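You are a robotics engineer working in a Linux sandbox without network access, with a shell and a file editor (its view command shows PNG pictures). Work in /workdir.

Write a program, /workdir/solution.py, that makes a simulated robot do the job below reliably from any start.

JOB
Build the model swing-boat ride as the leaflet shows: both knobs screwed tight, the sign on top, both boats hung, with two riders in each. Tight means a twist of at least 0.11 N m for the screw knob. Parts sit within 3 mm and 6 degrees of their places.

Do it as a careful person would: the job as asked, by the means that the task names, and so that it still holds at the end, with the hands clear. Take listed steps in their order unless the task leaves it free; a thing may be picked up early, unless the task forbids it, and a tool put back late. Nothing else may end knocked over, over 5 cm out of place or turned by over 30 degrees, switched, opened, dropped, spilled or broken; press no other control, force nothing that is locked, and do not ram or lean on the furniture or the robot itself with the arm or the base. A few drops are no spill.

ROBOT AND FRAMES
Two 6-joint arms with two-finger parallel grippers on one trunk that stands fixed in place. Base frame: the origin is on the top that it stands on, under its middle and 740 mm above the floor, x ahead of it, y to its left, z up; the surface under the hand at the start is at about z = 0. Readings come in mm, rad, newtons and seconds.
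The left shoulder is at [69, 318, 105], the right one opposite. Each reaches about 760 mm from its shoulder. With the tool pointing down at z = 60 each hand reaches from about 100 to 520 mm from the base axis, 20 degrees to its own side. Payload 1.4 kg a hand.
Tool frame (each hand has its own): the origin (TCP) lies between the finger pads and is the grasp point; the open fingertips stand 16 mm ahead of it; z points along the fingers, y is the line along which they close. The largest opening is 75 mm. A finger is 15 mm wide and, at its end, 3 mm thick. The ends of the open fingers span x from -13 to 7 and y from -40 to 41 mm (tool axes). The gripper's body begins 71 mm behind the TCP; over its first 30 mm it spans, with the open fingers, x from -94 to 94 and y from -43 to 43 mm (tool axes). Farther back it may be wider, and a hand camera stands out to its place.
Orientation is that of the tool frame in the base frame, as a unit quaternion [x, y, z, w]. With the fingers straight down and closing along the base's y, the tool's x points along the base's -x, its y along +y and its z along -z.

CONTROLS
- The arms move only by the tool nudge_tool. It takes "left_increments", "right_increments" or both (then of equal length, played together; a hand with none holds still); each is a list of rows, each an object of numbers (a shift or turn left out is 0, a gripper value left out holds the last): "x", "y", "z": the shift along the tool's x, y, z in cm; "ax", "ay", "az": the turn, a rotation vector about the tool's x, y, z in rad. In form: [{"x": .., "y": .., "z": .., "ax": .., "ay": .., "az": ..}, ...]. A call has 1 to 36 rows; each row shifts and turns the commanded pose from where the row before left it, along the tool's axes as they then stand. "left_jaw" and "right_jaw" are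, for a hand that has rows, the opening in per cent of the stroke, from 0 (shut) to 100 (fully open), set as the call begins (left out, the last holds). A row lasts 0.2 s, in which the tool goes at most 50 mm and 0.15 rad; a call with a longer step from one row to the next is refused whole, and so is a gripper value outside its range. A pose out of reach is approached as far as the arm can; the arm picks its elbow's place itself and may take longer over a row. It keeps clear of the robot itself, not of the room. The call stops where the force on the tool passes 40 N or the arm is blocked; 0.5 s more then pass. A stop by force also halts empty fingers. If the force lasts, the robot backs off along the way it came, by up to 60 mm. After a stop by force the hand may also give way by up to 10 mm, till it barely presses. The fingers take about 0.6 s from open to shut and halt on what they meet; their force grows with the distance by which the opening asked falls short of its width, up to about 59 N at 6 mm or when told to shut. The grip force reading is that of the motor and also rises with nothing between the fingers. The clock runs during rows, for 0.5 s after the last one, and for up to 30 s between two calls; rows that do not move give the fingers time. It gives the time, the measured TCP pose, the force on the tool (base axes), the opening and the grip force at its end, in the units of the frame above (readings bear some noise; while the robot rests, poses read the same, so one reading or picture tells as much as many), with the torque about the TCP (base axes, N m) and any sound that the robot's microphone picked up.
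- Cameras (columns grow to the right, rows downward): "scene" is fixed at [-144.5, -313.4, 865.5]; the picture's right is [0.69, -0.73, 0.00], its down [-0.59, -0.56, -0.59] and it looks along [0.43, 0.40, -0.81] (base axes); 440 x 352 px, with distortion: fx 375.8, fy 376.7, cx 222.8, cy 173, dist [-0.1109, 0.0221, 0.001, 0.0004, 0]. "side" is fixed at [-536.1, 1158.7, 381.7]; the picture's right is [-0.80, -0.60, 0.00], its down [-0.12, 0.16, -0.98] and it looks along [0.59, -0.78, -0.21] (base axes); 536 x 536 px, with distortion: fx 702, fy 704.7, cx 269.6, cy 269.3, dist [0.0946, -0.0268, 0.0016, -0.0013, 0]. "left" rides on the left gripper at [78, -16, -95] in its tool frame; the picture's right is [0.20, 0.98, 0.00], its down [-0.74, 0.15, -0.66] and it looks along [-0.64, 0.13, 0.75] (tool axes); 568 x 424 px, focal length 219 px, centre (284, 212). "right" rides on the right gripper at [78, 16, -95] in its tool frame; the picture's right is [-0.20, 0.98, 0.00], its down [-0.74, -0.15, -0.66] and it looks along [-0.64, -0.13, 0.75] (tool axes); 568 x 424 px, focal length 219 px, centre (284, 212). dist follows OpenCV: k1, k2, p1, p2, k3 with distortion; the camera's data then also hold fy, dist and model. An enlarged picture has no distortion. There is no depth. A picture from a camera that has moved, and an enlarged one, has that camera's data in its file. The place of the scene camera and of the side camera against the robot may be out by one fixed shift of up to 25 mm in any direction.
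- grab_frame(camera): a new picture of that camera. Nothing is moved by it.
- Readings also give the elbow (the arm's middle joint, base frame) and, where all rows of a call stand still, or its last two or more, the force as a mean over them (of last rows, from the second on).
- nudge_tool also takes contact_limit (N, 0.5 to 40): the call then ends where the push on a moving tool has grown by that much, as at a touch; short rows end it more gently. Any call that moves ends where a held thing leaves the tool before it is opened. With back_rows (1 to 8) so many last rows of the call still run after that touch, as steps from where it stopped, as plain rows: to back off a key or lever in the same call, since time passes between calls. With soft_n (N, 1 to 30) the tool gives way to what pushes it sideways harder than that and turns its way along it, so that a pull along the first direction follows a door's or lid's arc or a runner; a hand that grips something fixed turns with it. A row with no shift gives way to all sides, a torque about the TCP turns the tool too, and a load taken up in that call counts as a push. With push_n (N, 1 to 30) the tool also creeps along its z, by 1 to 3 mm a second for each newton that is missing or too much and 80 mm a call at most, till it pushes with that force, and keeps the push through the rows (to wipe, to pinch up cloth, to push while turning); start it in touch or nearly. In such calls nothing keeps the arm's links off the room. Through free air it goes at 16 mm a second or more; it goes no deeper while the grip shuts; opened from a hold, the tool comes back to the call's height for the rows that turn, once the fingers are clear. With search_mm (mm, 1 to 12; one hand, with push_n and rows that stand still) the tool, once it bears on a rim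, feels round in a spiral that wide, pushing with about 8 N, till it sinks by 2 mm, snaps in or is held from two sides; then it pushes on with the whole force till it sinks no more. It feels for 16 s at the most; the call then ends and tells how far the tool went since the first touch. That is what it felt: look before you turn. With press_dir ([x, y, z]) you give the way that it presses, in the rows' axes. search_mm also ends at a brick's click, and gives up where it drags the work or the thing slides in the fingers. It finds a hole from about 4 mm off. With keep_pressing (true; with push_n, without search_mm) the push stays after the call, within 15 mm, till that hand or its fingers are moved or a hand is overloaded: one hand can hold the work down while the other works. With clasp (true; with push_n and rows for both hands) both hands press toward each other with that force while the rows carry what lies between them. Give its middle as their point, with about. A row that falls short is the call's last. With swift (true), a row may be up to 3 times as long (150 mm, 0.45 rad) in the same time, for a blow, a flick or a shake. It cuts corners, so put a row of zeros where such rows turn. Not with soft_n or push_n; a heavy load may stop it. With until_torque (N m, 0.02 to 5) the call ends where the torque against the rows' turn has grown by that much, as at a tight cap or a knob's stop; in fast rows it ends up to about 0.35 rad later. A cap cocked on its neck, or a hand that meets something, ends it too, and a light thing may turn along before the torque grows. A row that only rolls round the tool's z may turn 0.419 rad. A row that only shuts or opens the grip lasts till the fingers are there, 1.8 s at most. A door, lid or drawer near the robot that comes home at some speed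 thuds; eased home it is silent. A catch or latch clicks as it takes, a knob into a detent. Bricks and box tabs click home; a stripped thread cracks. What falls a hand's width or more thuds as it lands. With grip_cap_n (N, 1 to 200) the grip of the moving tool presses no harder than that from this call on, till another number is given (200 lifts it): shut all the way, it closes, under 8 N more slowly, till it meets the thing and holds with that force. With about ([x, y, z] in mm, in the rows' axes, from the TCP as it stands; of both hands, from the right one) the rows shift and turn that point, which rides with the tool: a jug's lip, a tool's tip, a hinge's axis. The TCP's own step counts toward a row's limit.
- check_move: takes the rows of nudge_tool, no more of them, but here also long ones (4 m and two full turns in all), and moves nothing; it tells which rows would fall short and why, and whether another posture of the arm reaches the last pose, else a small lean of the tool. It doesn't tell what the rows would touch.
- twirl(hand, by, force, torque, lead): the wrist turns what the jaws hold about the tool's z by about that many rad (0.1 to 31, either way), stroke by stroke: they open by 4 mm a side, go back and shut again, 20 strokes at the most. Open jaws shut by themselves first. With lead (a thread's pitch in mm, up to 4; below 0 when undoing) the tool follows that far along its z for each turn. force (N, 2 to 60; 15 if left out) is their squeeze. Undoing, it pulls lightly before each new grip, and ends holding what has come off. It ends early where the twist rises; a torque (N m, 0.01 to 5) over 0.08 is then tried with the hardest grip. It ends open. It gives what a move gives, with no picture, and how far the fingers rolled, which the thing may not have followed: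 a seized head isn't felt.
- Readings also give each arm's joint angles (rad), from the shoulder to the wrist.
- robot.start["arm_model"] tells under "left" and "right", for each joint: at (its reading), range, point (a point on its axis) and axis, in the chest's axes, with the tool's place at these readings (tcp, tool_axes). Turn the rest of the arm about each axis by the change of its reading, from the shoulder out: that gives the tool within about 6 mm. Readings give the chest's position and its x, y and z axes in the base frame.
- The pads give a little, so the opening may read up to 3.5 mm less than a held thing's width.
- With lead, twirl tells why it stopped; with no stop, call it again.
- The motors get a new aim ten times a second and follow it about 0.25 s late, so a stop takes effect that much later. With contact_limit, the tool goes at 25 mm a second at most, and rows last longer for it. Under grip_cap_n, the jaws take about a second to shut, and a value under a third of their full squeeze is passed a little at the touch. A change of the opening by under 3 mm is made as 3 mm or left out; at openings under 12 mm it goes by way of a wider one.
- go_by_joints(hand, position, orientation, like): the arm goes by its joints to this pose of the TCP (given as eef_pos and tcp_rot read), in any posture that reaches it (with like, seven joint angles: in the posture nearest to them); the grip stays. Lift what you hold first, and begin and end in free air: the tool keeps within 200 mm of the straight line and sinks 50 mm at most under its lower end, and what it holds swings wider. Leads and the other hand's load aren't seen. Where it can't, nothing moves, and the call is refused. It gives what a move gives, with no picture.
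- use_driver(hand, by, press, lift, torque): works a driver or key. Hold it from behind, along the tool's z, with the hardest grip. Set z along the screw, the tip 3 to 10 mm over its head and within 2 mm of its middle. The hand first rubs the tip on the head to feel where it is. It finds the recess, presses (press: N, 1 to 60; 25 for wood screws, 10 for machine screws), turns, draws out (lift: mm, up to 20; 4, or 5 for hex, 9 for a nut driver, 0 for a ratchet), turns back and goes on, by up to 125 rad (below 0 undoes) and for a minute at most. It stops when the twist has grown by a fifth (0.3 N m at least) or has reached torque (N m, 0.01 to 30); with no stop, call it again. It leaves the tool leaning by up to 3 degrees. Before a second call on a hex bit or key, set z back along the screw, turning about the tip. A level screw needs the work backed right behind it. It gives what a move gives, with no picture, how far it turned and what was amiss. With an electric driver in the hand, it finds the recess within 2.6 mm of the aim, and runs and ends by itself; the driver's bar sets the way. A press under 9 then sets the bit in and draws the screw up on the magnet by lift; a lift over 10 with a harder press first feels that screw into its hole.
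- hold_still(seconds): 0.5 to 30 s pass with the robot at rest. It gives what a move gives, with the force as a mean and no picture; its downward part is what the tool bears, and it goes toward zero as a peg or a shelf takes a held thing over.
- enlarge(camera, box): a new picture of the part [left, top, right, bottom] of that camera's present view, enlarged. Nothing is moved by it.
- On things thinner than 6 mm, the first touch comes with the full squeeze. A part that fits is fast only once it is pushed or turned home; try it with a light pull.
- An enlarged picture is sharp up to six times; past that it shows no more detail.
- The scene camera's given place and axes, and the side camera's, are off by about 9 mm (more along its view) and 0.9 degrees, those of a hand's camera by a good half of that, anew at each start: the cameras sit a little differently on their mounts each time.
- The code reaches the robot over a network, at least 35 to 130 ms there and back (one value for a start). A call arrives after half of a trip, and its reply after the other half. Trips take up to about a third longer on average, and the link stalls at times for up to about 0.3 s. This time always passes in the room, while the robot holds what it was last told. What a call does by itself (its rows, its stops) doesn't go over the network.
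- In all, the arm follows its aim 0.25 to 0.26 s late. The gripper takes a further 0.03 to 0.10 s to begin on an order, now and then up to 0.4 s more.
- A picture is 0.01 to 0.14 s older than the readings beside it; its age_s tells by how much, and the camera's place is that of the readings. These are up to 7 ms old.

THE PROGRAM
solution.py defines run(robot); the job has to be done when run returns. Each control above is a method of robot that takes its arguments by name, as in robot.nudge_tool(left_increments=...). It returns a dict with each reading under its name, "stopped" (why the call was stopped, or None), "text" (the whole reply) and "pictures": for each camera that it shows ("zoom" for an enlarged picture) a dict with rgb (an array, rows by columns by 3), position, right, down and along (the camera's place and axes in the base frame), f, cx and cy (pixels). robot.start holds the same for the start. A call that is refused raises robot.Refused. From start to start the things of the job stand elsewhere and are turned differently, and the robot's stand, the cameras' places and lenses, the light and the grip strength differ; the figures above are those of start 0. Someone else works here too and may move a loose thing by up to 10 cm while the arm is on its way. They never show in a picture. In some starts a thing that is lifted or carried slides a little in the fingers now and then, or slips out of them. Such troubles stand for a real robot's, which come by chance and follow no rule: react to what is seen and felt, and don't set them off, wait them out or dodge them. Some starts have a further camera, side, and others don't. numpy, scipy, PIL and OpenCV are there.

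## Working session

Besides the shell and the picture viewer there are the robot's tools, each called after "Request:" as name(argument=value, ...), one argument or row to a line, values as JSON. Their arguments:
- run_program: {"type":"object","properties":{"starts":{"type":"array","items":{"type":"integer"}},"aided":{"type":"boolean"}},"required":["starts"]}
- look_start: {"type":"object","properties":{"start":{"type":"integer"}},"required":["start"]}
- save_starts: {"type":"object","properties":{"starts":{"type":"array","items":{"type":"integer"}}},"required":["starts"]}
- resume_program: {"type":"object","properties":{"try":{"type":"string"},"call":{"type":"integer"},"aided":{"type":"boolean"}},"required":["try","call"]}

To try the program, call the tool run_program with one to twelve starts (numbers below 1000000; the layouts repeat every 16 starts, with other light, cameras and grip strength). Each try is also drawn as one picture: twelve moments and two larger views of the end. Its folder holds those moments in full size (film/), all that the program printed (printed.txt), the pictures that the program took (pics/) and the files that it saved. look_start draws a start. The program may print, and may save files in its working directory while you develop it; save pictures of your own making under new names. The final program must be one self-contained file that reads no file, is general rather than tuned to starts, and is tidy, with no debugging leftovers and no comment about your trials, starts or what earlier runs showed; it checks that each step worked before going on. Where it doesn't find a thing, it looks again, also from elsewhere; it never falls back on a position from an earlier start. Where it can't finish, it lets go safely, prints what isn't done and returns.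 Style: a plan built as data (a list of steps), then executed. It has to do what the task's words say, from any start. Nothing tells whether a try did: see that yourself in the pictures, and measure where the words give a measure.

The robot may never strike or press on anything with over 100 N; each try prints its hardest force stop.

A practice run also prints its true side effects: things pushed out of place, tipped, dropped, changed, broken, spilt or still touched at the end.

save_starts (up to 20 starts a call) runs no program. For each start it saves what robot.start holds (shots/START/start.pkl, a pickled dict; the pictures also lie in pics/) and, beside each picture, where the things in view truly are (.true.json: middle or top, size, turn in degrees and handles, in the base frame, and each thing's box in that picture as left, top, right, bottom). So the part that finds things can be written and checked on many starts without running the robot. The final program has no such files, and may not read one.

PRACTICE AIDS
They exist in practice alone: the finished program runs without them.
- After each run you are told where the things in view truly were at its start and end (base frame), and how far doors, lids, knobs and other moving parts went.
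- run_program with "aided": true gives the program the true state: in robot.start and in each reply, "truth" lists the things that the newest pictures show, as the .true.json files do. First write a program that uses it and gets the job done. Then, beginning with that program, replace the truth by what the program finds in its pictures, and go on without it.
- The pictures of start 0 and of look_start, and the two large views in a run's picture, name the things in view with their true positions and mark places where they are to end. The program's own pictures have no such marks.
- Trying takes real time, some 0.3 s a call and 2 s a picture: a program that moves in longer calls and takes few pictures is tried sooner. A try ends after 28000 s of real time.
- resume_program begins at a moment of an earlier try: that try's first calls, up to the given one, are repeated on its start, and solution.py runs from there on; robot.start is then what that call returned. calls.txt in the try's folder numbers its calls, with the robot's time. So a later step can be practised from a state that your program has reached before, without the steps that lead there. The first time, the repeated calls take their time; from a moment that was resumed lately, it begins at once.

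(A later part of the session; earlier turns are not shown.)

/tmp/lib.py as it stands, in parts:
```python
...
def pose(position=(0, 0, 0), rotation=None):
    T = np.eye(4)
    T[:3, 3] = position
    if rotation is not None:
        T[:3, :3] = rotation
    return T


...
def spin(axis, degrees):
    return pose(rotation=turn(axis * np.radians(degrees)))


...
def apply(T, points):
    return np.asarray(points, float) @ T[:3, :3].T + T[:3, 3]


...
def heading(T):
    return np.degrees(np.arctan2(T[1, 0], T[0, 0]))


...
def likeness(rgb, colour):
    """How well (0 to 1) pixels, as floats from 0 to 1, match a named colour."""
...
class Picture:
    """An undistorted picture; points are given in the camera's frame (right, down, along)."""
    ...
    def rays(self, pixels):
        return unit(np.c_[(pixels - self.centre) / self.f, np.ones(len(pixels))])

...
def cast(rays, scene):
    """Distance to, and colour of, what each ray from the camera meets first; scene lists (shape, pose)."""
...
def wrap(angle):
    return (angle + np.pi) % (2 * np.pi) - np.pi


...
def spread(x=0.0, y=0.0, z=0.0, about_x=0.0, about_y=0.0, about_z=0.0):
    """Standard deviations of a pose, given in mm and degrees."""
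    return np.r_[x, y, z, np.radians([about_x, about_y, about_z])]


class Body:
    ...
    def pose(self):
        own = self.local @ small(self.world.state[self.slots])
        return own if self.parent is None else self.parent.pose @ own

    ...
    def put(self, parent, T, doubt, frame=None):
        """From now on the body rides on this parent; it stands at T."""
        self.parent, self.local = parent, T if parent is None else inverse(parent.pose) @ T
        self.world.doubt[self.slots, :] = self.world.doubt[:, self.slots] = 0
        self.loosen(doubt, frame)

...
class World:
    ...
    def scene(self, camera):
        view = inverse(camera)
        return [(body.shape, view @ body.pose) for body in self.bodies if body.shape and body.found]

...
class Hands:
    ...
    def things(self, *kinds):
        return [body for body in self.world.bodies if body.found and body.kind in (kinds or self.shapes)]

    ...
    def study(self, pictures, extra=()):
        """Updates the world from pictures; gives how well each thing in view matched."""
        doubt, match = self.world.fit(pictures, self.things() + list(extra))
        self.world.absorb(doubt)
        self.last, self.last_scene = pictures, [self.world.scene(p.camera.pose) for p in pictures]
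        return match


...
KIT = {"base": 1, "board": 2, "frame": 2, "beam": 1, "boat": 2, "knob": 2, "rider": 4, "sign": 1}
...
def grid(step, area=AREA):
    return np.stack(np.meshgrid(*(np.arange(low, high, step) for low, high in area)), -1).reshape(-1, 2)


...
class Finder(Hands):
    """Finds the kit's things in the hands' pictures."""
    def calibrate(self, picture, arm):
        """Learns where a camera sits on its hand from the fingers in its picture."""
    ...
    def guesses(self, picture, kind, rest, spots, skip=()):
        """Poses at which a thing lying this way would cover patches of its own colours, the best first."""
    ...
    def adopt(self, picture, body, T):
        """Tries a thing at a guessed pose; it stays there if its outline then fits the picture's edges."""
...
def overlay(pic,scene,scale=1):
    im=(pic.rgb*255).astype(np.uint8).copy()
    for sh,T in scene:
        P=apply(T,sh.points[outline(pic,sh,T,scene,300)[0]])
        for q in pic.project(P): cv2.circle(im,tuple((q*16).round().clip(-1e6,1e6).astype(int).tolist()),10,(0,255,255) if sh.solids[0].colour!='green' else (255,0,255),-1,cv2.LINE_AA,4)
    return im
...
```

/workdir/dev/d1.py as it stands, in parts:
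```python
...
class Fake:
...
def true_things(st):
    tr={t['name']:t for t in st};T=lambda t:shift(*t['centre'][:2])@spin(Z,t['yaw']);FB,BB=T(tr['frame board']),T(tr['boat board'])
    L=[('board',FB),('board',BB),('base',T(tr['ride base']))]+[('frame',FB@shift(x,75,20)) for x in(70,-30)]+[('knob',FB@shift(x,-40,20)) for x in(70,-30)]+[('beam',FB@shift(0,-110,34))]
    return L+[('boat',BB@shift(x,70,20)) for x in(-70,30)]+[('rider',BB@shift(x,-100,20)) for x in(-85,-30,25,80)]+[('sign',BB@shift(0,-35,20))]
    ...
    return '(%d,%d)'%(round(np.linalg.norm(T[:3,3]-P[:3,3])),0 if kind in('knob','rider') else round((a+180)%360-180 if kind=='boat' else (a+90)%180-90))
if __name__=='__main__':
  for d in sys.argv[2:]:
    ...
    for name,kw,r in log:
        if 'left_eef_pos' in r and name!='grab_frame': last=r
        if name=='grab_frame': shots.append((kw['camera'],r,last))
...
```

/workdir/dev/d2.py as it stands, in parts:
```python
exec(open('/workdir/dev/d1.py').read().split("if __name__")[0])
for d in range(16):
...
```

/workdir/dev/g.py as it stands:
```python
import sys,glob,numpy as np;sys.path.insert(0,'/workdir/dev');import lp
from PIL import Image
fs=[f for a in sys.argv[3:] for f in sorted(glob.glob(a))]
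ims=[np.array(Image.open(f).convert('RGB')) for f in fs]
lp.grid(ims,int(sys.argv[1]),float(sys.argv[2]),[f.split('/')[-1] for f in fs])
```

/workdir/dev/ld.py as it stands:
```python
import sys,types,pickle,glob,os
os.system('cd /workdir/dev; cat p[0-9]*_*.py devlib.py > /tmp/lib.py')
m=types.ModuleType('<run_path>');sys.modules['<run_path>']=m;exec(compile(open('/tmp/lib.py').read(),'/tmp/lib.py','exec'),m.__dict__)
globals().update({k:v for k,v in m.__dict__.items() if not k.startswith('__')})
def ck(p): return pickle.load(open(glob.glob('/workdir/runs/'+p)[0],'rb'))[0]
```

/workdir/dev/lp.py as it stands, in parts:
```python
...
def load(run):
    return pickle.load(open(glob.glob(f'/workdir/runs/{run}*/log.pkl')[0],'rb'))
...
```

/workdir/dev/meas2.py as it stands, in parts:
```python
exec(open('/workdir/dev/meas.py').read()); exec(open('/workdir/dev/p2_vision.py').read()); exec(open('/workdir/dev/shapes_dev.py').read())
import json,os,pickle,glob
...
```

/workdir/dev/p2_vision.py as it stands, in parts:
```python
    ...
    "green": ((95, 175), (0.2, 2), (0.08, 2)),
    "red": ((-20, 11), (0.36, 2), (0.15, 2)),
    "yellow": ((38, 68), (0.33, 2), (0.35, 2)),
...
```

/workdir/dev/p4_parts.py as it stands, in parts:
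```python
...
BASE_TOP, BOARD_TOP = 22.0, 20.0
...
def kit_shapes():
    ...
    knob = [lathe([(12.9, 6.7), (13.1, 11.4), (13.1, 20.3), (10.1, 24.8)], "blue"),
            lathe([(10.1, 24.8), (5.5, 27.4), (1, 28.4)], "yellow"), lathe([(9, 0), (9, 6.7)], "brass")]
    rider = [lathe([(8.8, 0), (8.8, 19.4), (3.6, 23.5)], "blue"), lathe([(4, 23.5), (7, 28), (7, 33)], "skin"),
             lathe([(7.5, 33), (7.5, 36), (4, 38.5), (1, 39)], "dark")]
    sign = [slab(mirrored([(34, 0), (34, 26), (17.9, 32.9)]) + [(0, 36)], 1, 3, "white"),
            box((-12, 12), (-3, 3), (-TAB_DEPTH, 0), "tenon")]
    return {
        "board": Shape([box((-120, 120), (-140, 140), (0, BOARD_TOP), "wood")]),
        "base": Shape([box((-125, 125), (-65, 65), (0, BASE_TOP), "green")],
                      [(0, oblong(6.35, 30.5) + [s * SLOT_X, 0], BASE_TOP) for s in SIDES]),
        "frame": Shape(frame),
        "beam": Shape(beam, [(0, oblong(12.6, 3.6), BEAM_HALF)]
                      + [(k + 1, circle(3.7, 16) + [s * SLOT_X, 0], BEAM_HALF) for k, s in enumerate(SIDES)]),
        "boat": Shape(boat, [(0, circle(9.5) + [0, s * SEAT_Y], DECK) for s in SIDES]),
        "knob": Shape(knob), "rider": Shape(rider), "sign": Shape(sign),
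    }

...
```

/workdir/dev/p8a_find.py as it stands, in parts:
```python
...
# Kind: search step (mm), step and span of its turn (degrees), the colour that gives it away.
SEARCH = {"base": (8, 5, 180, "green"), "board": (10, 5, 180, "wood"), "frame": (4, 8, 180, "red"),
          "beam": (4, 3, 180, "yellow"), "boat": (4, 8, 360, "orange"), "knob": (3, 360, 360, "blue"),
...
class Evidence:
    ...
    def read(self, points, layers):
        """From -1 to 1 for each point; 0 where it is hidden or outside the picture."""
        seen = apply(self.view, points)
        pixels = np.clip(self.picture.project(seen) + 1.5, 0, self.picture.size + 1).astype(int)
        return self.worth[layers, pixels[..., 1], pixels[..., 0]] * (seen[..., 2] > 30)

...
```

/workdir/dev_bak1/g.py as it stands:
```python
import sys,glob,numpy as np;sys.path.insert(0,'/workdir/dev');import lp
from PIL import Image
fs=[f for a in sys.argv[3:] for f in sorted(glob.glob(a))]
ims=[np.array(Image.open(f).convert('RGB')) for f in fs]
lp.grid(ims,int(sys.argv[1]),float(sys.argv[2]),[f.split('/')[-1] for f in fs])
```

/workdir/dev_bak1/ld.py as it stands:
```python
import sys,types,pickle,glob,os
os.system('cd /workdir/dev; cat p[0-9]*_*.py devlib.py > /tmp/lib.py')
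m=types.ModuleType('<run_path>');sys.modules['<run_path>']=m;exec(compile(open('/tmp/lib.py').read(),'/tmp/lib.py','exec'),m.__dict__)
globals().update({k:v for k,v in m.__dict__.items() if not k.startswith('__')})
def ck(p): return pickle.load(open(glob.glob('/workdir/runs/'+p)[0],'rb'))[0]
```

View /tmp/m.png

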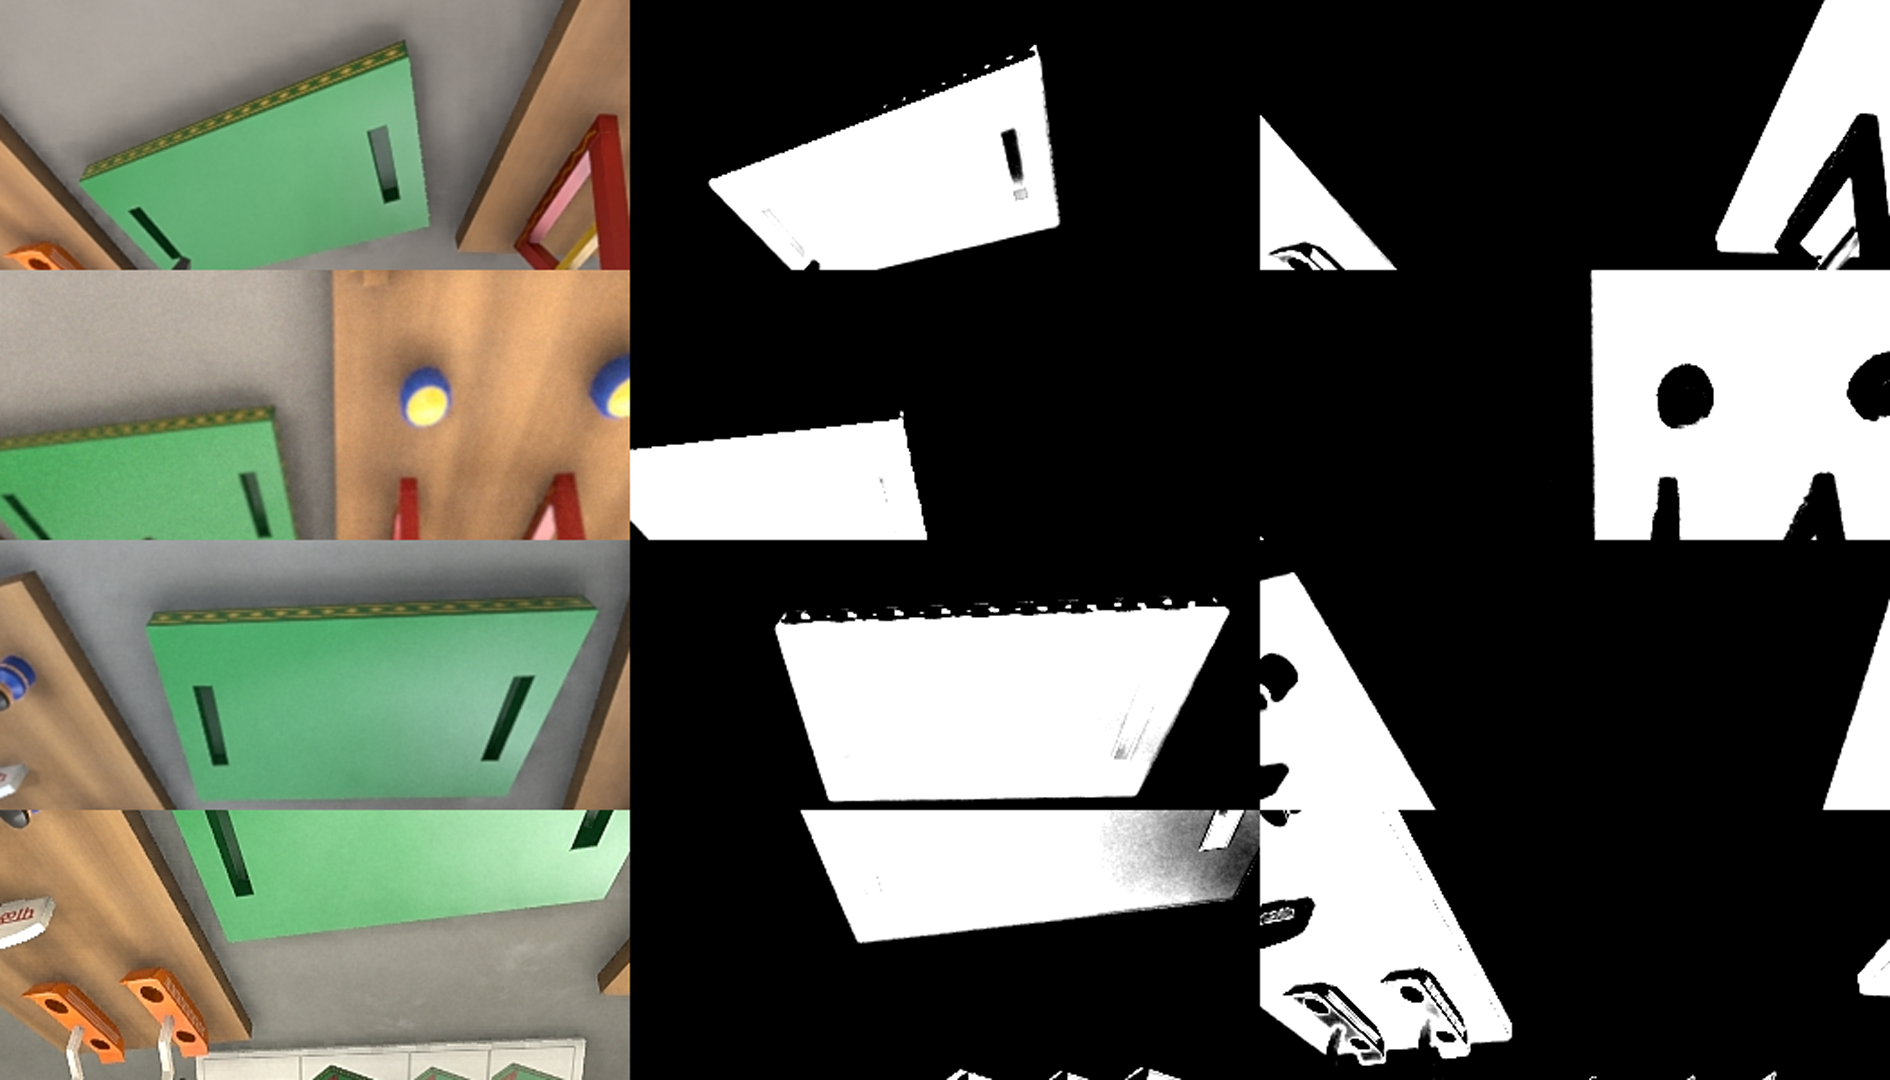

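```bash
cd /workdir/dev; export OMP_NUM_THREADS=1; python3 - <<'E'
s=open('p2_vision.py').read()
s=s.replace('''    "red": (''','''    "lawn": ((46, 175), (0.2, 2), (0.08, 2)),
    "red": (''')
open('p2_vision.py','w').write(s)
s=open('p4_parts.py').read()
s=s.replace('(0, BASE_TOP), "green")','(0, BASE_TOP), "lawn")')
open('p4_parts.py','w').write(s)
s=open('p8a_find.py').read()
s=s.replace('(8, 5, 180, "green")','(8, 5, 180, "lawn")')
open('p8a_find.py','w').write(s)
E
python3 d1.py v 0 2 2>&1 | cut -c1-420;python3 g.py 4 .8 /tmp/d0_[1-8].jpg /tmp/d2_[1-8].jpg
```

```text
  left finger:0.87 finger:0.90 
       base(0,0)0.99/0.79/1.0
  left base:0.97 finger:0.81 finger:0.80 
       board(20,-12)0.12/0.32/0.6
  left base:1.00 finger:0.88 finger:0.78 
       board(12,0)0.55/0.67/1.0 boat(3,0)0.58/0.66/1.0 rider(3,0)0.91/0.31/1.0 rider(2,0)0.94/0.28/1.0 sign(193,-50)0.00/0.77/0.8 sign(182,-67)0.00/0.75/0.9 sign(162,-74)0.00/0.66/1.0 sign(210,-34)0.00/0.61/0.7 sign(239,-26)0.09/0.58/1.0 sign(202,-26)0.00/0.57/0.8
  left finger:0.94 finger:0.47 
       board(4,0)0.68/0.43/0.8 frame(5,-1)0.91/0.61/1.0 frame(6,1)0.59/0.41/1.0 beam(2,0)0.79/0.41/0.7 knob(3,0)0.90/0.41/1.0 sign(742,-76)0.10/0.93/1.0 sign(724,75)0.33/0.81/1.0 sign(718,75)0.33/0.80/1.0 sign(706,72)0.38/0.75/1.0 sign(700,71)0.40/0.71/1.0 sign(731,75)0.24/0.69/0.8
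  left base:1.00 board:0.75 board:0.94 frame:0.70 frame:0.66 boat:0.53 rider:0.00 finger:0.85 finger:0.88 
       boat(1,0)0.66/0.52/1.0 knob(1,0)0.98/0.62/1.0 rider(1,0)0.93/0.28/1.0 sign(161,-74)0.00/0.74/1.0 sign(202,-57)0.00/0.72/0.8 sign(211,-32)0.05/0.73/0.8 sign(192,-74)0.00/0.69/0.8 sign(200,-25)0.00/0.63/0.8 sign(143,-84)0.00/0.58/1.0
  right base:0.95 board:0.53 board:1.00 beam:0.67 boat:0.70 boat:0.58 knob:0.61 knob:0.81 rider:0.63 rider:0.67 rider:0.70 finger:0.84 finger:0.95 
       base(2,0)0.94/0.45/0.8 sign(724,75)0.38/0.72/1.0 sign(741,-88)0.34/0.66/0.8 sign(152,-87)0.29/0.81/1.0 sign(730,68)0.50/0.60/0.9 sign(720,64)0.38/0.50/0.7
  right base:0.97 board:0.53 board:0.99 beam:0.58 boat:0.64 boat:0.53 knob:0.67 knob:0.69 rider:0.49 rider:0.60 rider:0.69 finger:0.81 finger:0.88 
       sign(220,9)0.11/0.80/1.0 sign(151,-86)0.21/0.78/1.0 sign(732,-87)0.29/0.65/0.8 sign(726,73)0.60/0.63/0.9
  right board:0.49 boat:0.64 boat:1.00 finger:0.81 finger:0.93 
      
0 8 14 bas(0,0) boa(14,0) boa(2,0) fra(1,0) fra(3,1) bea(2,0) boa(1,0) boa(1,1) kno(1,0) kno(1,0) rid(2,0) rid(2,0) rid(1,0) sig(726,73)
  left finger:0.70 finger:0.49 
       base(0,0)0.90/0.95/1.0
  left base:0.97 finger:0.59 finger:0.42 
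       board(3,1)0.90/0.43/0.6 frame(1,0)0.84/0.55/1.0 frame(25,12)0.31/0.61/0.8 frame(35,8)0.17/0.28/1.0 knob(3,0)0.78/0.32/0.7 knob(4,0)0.80/0.28/0.8 sign(704,27)0.07/0.64/1.0 sign(471,-43)0.04/0.46/0.8 sign(703,86)0.36/0.56/0.8 sign(691,81)0.22/0.49/1.0 sign(700,49)0.00/0.27/1.0 sign(670,-11)0.18/0.25/1.0
  left base:0.99 board:0.88 frame:0.79 knob:0.92 knob:1.00 finger:0.60 finger:0.45 
       board(14,0)0.70/0.61/0.9 frame(3,0)0.69/0.29/1.0 boat(4,6)0.33/0.69/1.0 boat(3,2)0.56/0.55/0.9 boat(49,-21)0.06/0.50/1.0 sign(223,-59)0.09/0.86/1.0 sign(200,-63)0.00/0.75/1.0 sign(175,-73)0.03/0.71/1.0 sign(157,-73)0.00/0.66/1.0 sign(472,-10)0.23/0.68/0.9 sign(697,64)0.12/0.60/0.8
  left board:0.94 frame:0.74 knob:0.68 finger:0.62 finger:0.19 
       sign(702,22)0.07/0.94/1.0 sign(709,-65)0.09/0.92/1.0 sign(689,2)0.25/0.56/0.9 sign(607,19)0.15/0.53/0.6 sign(698,58)0.05/0.51/1.0 sign(694,81)0.21/0.55/1.0
  left base:0.90 board:1.00 board:0.80 frame:0.82 frame:0.72 boat:0.63 knob:0.81 knob:0.92 finger:0.72 finger:0.49 
       boat(1,5)0.32/0.67/1.0 boat(47,153)0.03/0.46/0.9 sign(472,-21)0.18/0.75/1.0 sign(703,49)0.06/0.69/0.8 sign(227,-46)0.13/0.60/1.0 sign(699,68)0.10/0.63/1.0 sign(191,-74)0.00/0.52/1.0 sign(695,68)0.06/0.58/1.0
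  right base:0.98 board:0.92 board:0.50 frame:1.00 frame:0.95 boat:0.59 knob:0.92 knob:0.72 finger:0.87 finger:0.88 
       base(4,0)0.96/0.44/0.9 beam(3,0)0.70/0.57/1.0 boat(25,2)0.37/0.28/1.0 sign(697,78)0.00/0.79/1.0 sign(694,77)0.00/0.76/1.0 sign(693,88)0.00/0.75/1.0 sign(712,-82)0.00/0.74/0.9 sign(698,88)0.00/0.65/0.9 sign(693,58)0.00/0.56/0.8
  right base:0.99 board:0.98 board:0.53 frame:1.00 frame:0.89 beam:0.55 boat:0.70 knob:0.71 knob:0.67 finger:0.89 finger:0.85 
       sign(697,79)0.00/0.80/1.0 sign(695,79)0.00/0.78/1.0 sign(714,88)0.03/0.77/0.9 sign(697,78)0.04/0.72/1.0 sign(696,61)0.00/0.68/0.8 sign(152,-84)0.13/0.78/1.0
  right base:1.00 board:0.65 boat:0.72 finger:0.90 finger:0.93 
       sign(196,66)0.12/0.42/0.6 sign(185,81)0.41/0.27/1.0
2 9 9 bas(0,0) boa(3,1) boa(8,1) fra(2,0) fra(3,0) bea(3,0) boa(1,1) kno(2,0) kno(3,0)
```

View /tmp/m.png

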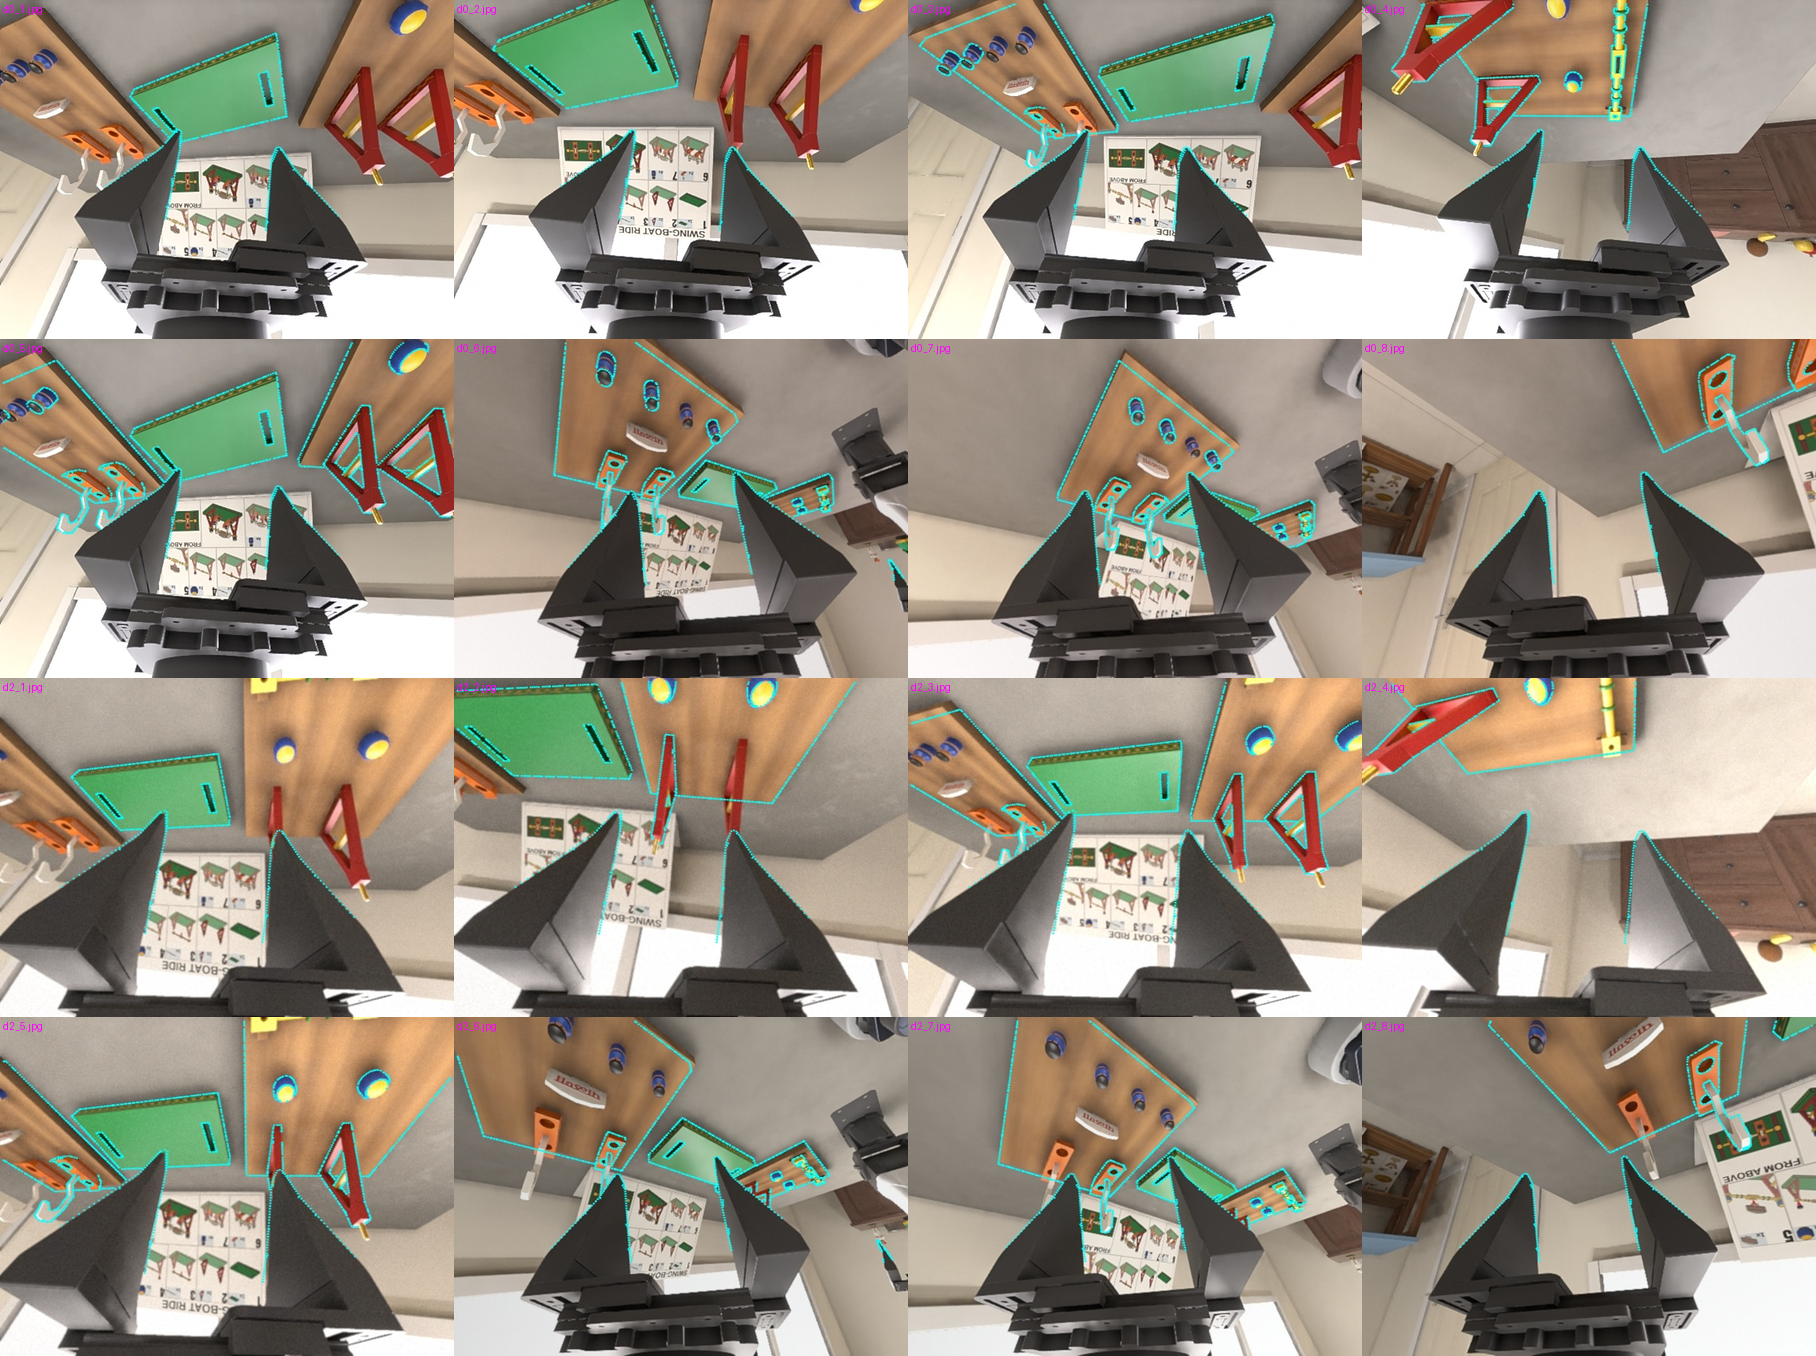

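```bash
cd /workdir/dev; export OMP_NUM_THREADS=1; cat > /tmp/c.py <<'E'
exec(open('/workdir/dev/ld.py').read())
rows=[]
for d in (0,2,5,8):
    log=pickle.load(open(glob.glob(f'/workdir/runs/03[89]_start{d}/log.pkl')[0],'rb'))
    g=[r['pictures'][kw['camera']] for name,kw,r in log if name=='grab_frame']
    im=g[4]['rgb'][0:230,40:320];f=im.astype(np.float32)/255
    L=lambda *c:(np.dstack([likeness(f,x) for x in c])*255).astype(np.uint8)
    rows.append(np.hstack([im,L('orange','white','blue'),L('wood','dark','red')]))
cv2.imwrite('/tmp/m.png',cv2.resize(np.vstack(rows)[...,::-1],None,fx=2,fy=2,interpolation=cv2.INTER_CUBIC))
E
python3 /tmp/c.py
```

```text
(no output)
```

View /tmp/m.png

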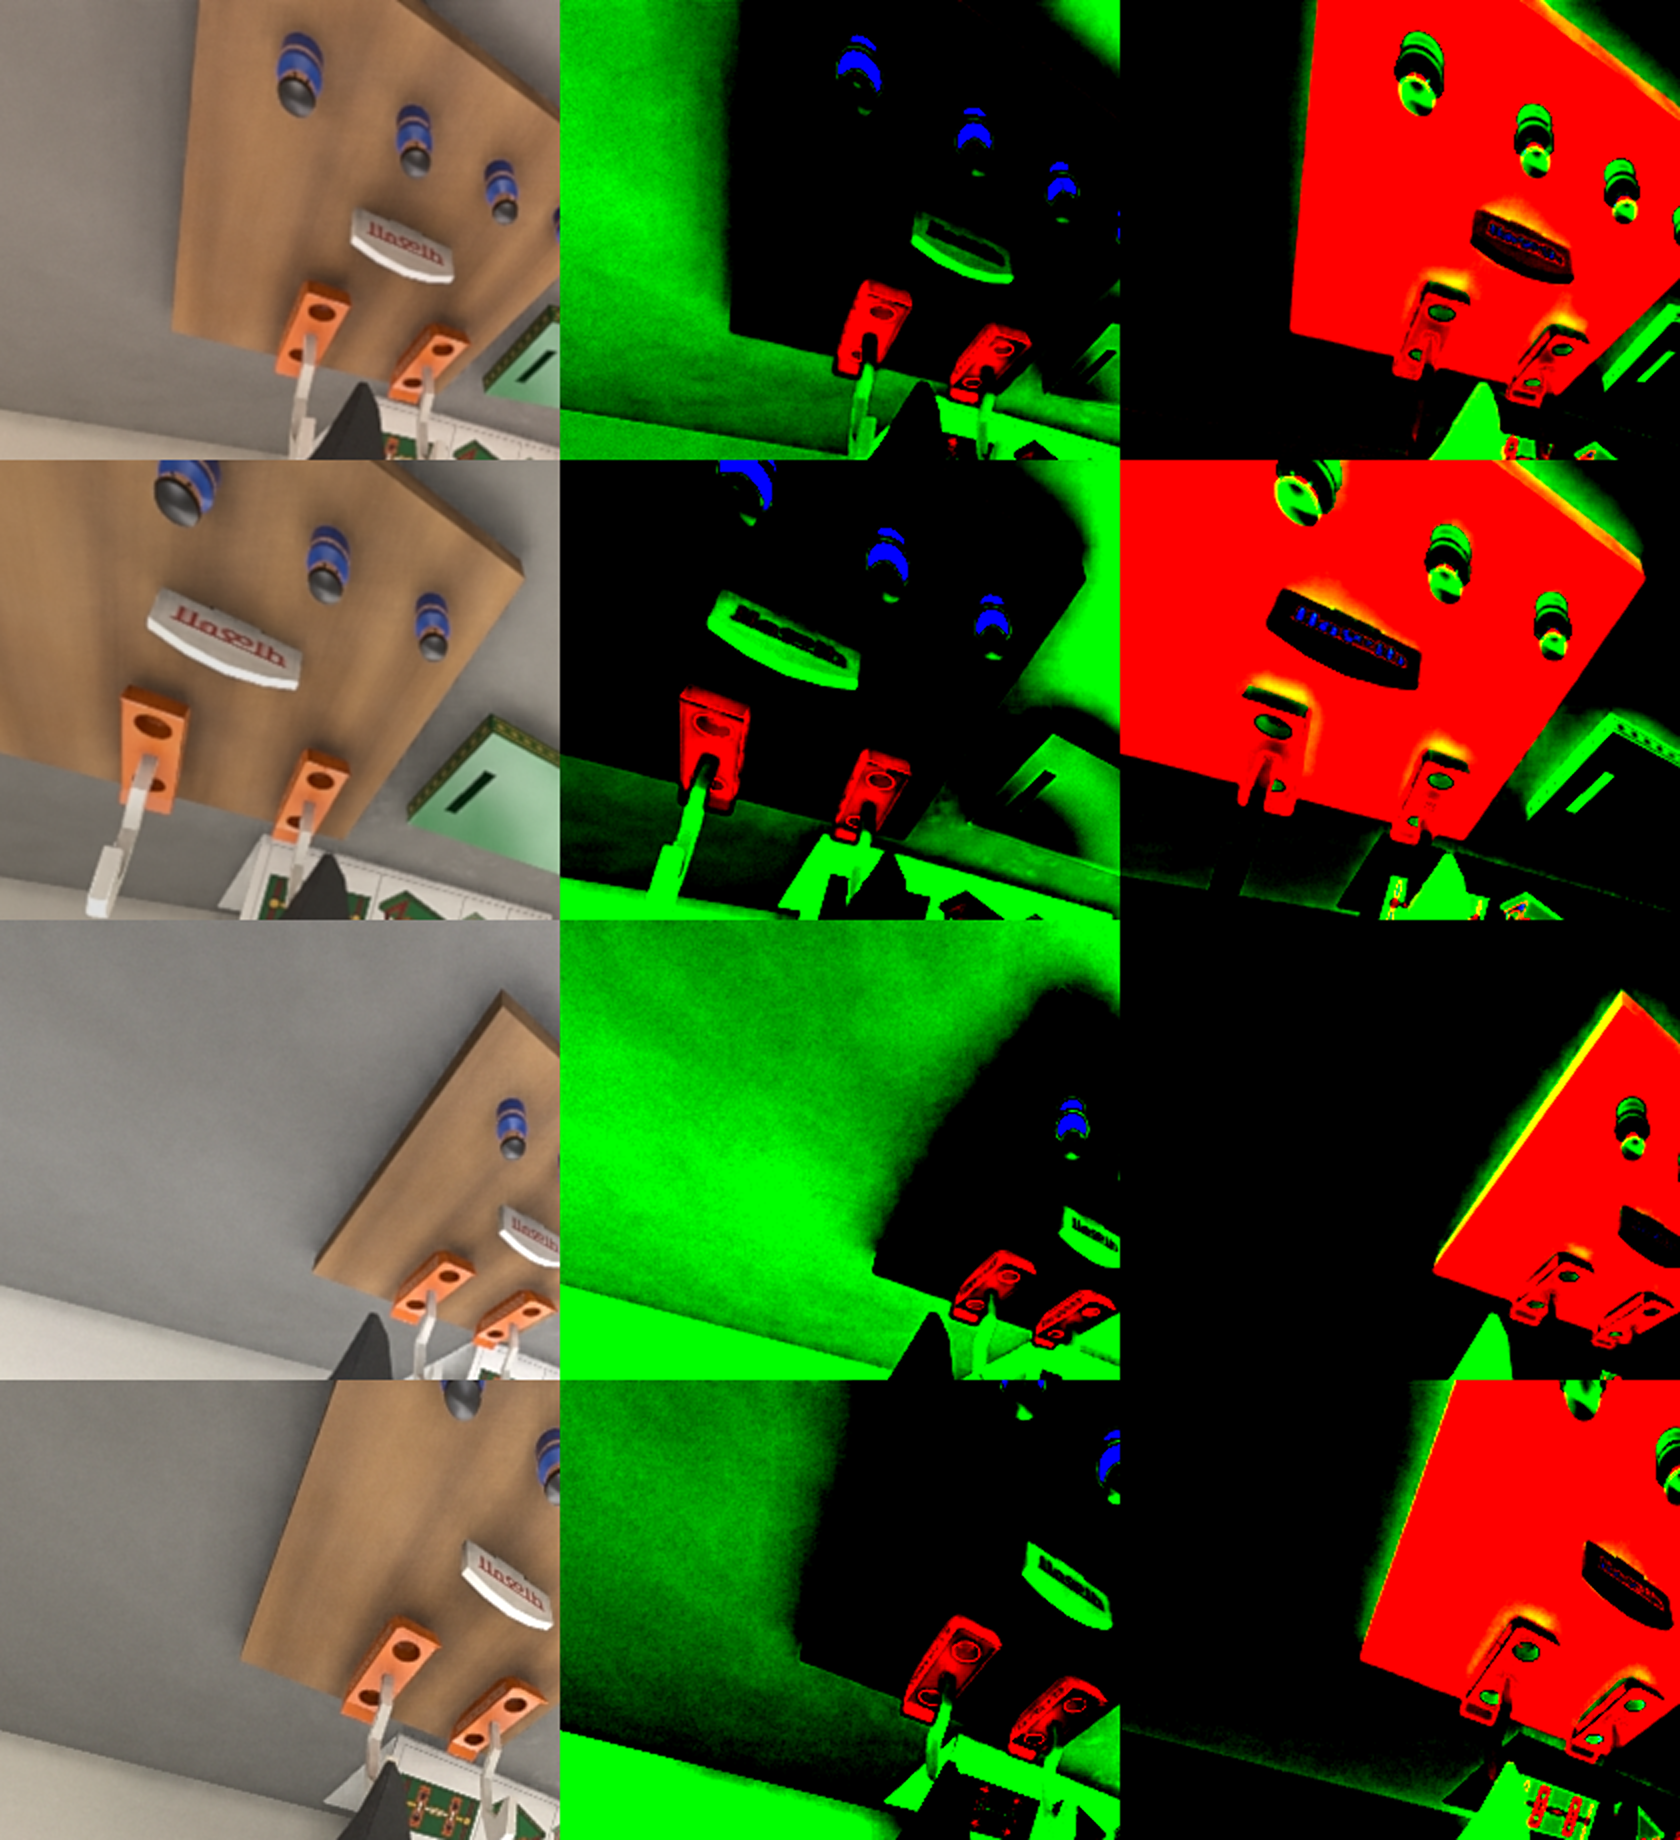

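```bash
cd /workdir/dev; export OMP_NUM_THREADS=1; cat > d3.py <<'E'
exec(open('/workdir/dev/d1.py').read().split("if __name__")[0])
out={}
for d in range(16):
    log=pickle.load(open(glob.glob(f'/workdir/runs/03[89]_start{d}/log.pkl')[0],'rb'));B=Finder(Fake(log[0][2]));TT0=true_things(log[0][2]['truth']);B.trials=[];n=0
    shots=[];last=None
    for name,kw,r in log:
        if 'left_eef_pos' in r and name!='grab_frame': last=r
        if name=='grab_frame': shots.append((kw['camera'],r,last))
    for b in B.world.bodies:
        if b.kind in KIT:
            k=[i for i,(kk,T) in enumerate(TT0) if kk==b.kind][0];b.put(None,TT0.pop(k)[1],spread(1,1,.05,.02,.02,.5))
    base=[b for b in B.world.bodies if b.kind=='base'][0];base.found=True
    for k in (2,1,3,0,4,5,6):
        cam,r,last=shots[k]
        for a in B.arms:a.read(last)
        a=B.arms[cam=='right'];p=Picture(r['pictures'][a.name],a.camera);n+=1
        if k in(2,4):
            B.calibrate(p,a);sp=grid(8);sp=np.c_[sp,0*sp[:,0]]
            for s,sh,T in B.guesses(p,'base',np.eye(4),sp,B.things())[:1]:
                if abs(wrap(np.radians(heading(base.pose)-heading(T))))>1.6: T=T@spin(Z,180)
                B.adopt(p,base,T)
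            for b in B.world.bodies: b.found=True
        m=B.study([p],a.fingers);sc=B.world.scene(a.camera.pose)
        px=grid(2,((0,568),(0,424))).astype(float);dist,col=cast(p.rays(px),sc);rgb=p.rgb[px[:,1].astype(int),px[:,0].astype(int)]
        col=col.reshape(212,284);pts=apply(a.camera.pose,p.rays(px)*np.minimum(dist,2000)[:,None]);ray=p.rays(px)@a.camera.pose[:3,:3].T;C=a.camera.pose[:3,3];g=C+ray*(-C[2]/np.minimum(ray[:,2:],-1e-3))
        col[(col=='')&((g[:,0]>130)&(g[:,0]<430)&(abs(g[:,1]-150)<550)).reshape(212,284)]='table'
        for c in set(col.ravel()):
            mk=cv2.erode((col==c).astype(np.uint8),np.ones((2,2) if c in('white','yellow','blue','orange','red') else (4,4))).ravel()>0
            out.setdefault((d,cam,c),[]).append(rgb[mk])
        if d in (0,2) and k==4: cv2.imwrite(f'/tmp/b{d}.jpg',overlay(p,sc)[...,::-1])
pickle.dump({k:np.vstack(v) for k,v in out.items()},open('/tmp/col.pkl','wb'))
E
python3 d3.py; cat > /tmp/c.py <<'E'
import pickle,numpy as np,cv2
o=pickle.load(open('/tmp/col.pkl','rb'))
def hsv(x):
    h=cv2.cvtColor(x[None].astype(np.float32),cv2.COLOR_RGB2HSV)[0];h[:,0]=(h[:,0]+180)%360-180;return h
for d in range(16):
  for cam in('left','right'):
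    s=f'{d:2} {cam[0]}'
    for c in('table','wood','orange','white','red'):
        x=o.get((d,cam,c))
        if x is None or len(x)<20: s+=' | '+' '*26;continue
        q=np.percentile(hsv(x),[15,85],axis=0);s+=' | %4d %4d %.2f %.2f %.2f %.2f'%(*q[:,0],*q[:,1],*q[:,2])
    print(s)
E
python3 /tmp/c.py;python3 g.py 2 1.7 /tmp/b[02].jpg
```

```text
 0 l |   27   34 0.08 0.10 0.46 0.65 |   26   28 0.44 0.47 0.56 0.73 |   19   24 0.62 0.90 0.52 1.00 |   22   39 0.08 0.21 0.70 0.95 |    1    6 0.57 0.84 0.46 0.68
 0 r |   24   28 0.14 0.17 0.51 0.63 |   25   27 0.48 0.51 0.54 0.70 |   18   21 0.60 0.89 0.52 0.94 |   19   29 0.13 0.28 0.61 0.89 |                           
 1 l |   33   46 0.06 0.08 0.42 0.56 |   27   29 0.43 0.47 0.53 0.70 |   20   24 0.64 0.93 0.47 0.96 |   22   44 0.06 0.20 0.64 0.90 |    1    8 0.47 0.83 0.43 0.67
 1 r |   27   38 0.07 0.09 0.52 0.61 |   26   29 0.43 0.47 0.57 0.75 |   18   23 0.55 0.81 0.52 1.00 |   18   37 0.06 0.22 0.62 0.94 |    2    9 0.57 0.80 0.50 0.66
 2 l |   28   36 0.12 0.14 0.59 0.76 |   26   29 0.46 0.50 0.65 0.89 |   19   22 0.64 0.82 0.56 0.95 |   24   35 0.14 0.24 0.70 0.87 |    2    7 0.63 0.81 0.56 0.80
 2 r |   33   37 0.11 0.12 0.47 0.69 |   27   29 0.46 0.49 0.50 0.66 |   19   22 0.61 0.89 0.45 0.91 |   19   36 0.07 0.28 0.55 0.88 |    4   12 0.60 0.84 0.49 0.64
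 3 l |   29   37 0.09 0.11 0.44 0.68 |   27   29 0.45 0.48 0.58 0.77 |   19   23 0.63 0.87 0.52 0.93 |   19   34 0.11 0.24 0.64 0.84 |    2    7 0.60 0.82 0.48 0.67
 3 r |   26   32 0.13 0.15 0.50 0.68 |   26   28 0.47 0.50 0.55 0.71 |   18   21 0.62 0.83 0.55 0.99 |   19   31 0.12 0.27 0.63 0.92 |    6   13 0.59 0.82 0.49 0.65
 4 l |   23   39 0.03 0.06 0.44 0.68 |   26   28 0.41 0.45 0.56 0.80 |   19   23 0.63 0.93 0.46 0.94 |    9   37 0.03 0.18 0.62 0.84 |    1    5 0.61 0.80 0.46 0.79
 4 r |   27   34 0.12 0.14 0.54 0.66 |   26   28 0.47 0.50 0.59 0.73 |   19   24 0.59 0.92 0.53 1.00 |   19   35 0.10 0.26 0.65 1.00 |    3   10 0.60 0.81 0.56 0.73
 5 l |    0  179 0.01 0.03 0.41 0.59 |   28   30 0.38 0.42 0.52 0.68 |   19   24 0.60 0.89 0.46 0.91 |    8   68 0.02 0.14 0.60 0.88 |    0    6 0.50 0.81 0.41 0.62
 5 r |   26   39 0.05 0.07 0.51 0.60 |   27   29 0.42 0.45 0.58 0.71 |   19   23 0.55 0.86 0.53 0.98 |   16   38 0.04 0.17 0.65 0.95 |    0    6 0.45 0.72 0.59 0.68
 6 l |   23   31 0.09 0.12 0.48 0.64 |   25   27 0.45 0.49 0.55 0.76 |   18   22 0.65 0.91 0.51 0.96 |   22   33 0.11 0.21 0.66 0.86 |    1    6 0.64 0.82 0.46 0.68
 6 r |   25   37 0.07 0.09 0.49 0.64 |   26   28 0.44 0.47 0.53 0.68 |   18   22 0.60 0.91 0.48 1.00 |   16   35 0.06 0.21 0.62 0.94 |                           
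 7 l |   25   30 0.23 0.25 0.53 0.73 |   24   26 0.53 0.57 0.61 0.82 |   18   24 0.68 0.94 0.55 1.00 |   20   33 0.19 0.37 0.70 1.00 |    3    9 0.52 0.89 0.48 0.76
 7 r |   32   37 0.12 0.14 0.50 0.63 |   27   29 0.46 0.50 0.53 0.71 |   19   22 0.59 0.87 0.53 1.00 |   23   36 0.12 0.27 0.61 0.90 |                           
 8 l |   43   51 0.10 0.12 0.53 0.70 |   29   31 0.45 0.49 0.62 0.86 |   21   27 0.64 0.93 0.56 1.00 |   29   49 0.07 0.21 0.78 1.00 |    3    9 0.47 0.84 0.52 0.88
 8 r |   34   41 0.09 0.10 0.49 0.53 |   27   29 0.44 0.48 0.56 0.71 |   19   22 0.56 0.84 0.51 1.00 |   23   39 0.07 0.22 0.67 0.98 |    2   11 0.41 0.83 0.46 0.70
 9 l |   32   39 0.13 0.16 0.42 0.62 |   27   29 0.48 0.51 0.52 0.71 |   19   23 0.66 0.91 0.47 0.91 |   25   38 0.14 0.26 0.61 0.85 |    3    8 0.64 0.84 0.43 0.65
 9 r |   23   29 0.11 0.14 0.48 0.63 |   25   27 0.46 0.50 0.54 0.71 |   18   22 0.60 0.92 0.50 1.00 |   17   31 0.11 0.28 0.63 0.94 |    3    9 0.70 0.89 0.50 0.70
10 l |   23   31 0.13 0.16 0.48 0.71 |   25   27 0.47 0.51 0.57 0.78 |   18   23 0.65 0.90 0.53 0.98 |   18   31 0.12 0.27 0.66 0.93 |    2    7 0.58 0.85 0.44 0.69
10 r |   31   36 0.11 0.13 0.51 0.65 |   27   29 0.46 0.49 0.56 0.73 |   20   23 0.55 0.97 0.47 1.00 |   18   36 0.10 0.30 0.61 0.98 |    3    8 0.51 0.88 0.47 0.68
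11 l |   26   37 0.11 0.14 0.38 0.60 |   26   29 0.46 0.50 0.46 0.64 |   18   22 0.66 0.93 0.40 0.82 |   19   34 0.12 0.26 0.52 0.76 |    2    8 0.54 0.87 0.38 0.60
11 r |   36   42 0.10 0.12 0.47 0.66 |   28   30 0.45 0.48 0.51 0.75 |   19   23 0.50 0.98 0.41 1.00 |   23   41 0.09 0.24 0.51 0.95 |    4    8 0.62 0.86 0.42 0.55
12 l |   32   37 0.12 0.14 0.49 0.76 |   27   29 0.47 0.50 0.58 0.82 |   19   24 0.63 0.89 0.56 0.99 |   26   39 0.12 0.25 0.73 0.98 |    2    6 0.66 0.82 0.51 0.82
12 r |   34   44 0.12 0.15 0.48 0.64 |   27   30 0.47 0.51 0.51 0.66 |   19   23 0.63 0.99 0.43 0.94 |   26   44 0.11 0.28 0.62 0.93 |    3    8 0.57 0.89 0.46 0.70
13 l |   35   41 0.16 0.18 0.44 0.59 |   28   30 0.49 0.53 0.52 0.72 |   20   23 0.67 0.94 0.49 0.97 |   28   41 0.16 0.29 0.65 0.91 |    4   10 0.58 0.87 0.45 0.69
13 r |   32   35 0.18 0.19 0.52 0.68 |   27   28 0.50 0.53 0.57 0.82 |   19   23 0.60 0.90 0.50 0.99 |   24   36 0.15 0.31 0.66 0.97 |                           
14 l |   33   39 0.14 0.16 0.46 0.78 |   27   29 0.48 0.51 0.57 0.80 |   19   24 0.65 0.86 0.54 0.98 |   25   39 0.13 0.27 0.69 0.98 |    3    8 0.58 0.83 0.50 0.76
14 r |   68   86 0.04 0.06 0.47 0.65 |   30   32 0.41 0.45 0.49 0.73 |   20   24 0.58 0.92 0.44 0.89 |   25   66 0.05 0.21 0.58 0.89 |    4   11 0.64 0.85 0.41 0.61
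15 l |   35   41 0.15 0.17 0.50 0.66 |   27   30 0.49 0.52 0.55 0.77 |   20   23 0.66 0.94 0.47 0.95 |   29   39 0.16 0.26 0.58 0.80 |    3    7 0.65 0.84 0.47 0.76
15 r |   43   53 0.05 0.06 0.51 0.66 |   28   30 0.42 0.46 0.53 0.68 |   19   23 0.60 0.96 0.46 0.98 |   12   47 0.02 0.23 0.60 1.00 |    3    9 0.71 0.94 0.36 0.53
```

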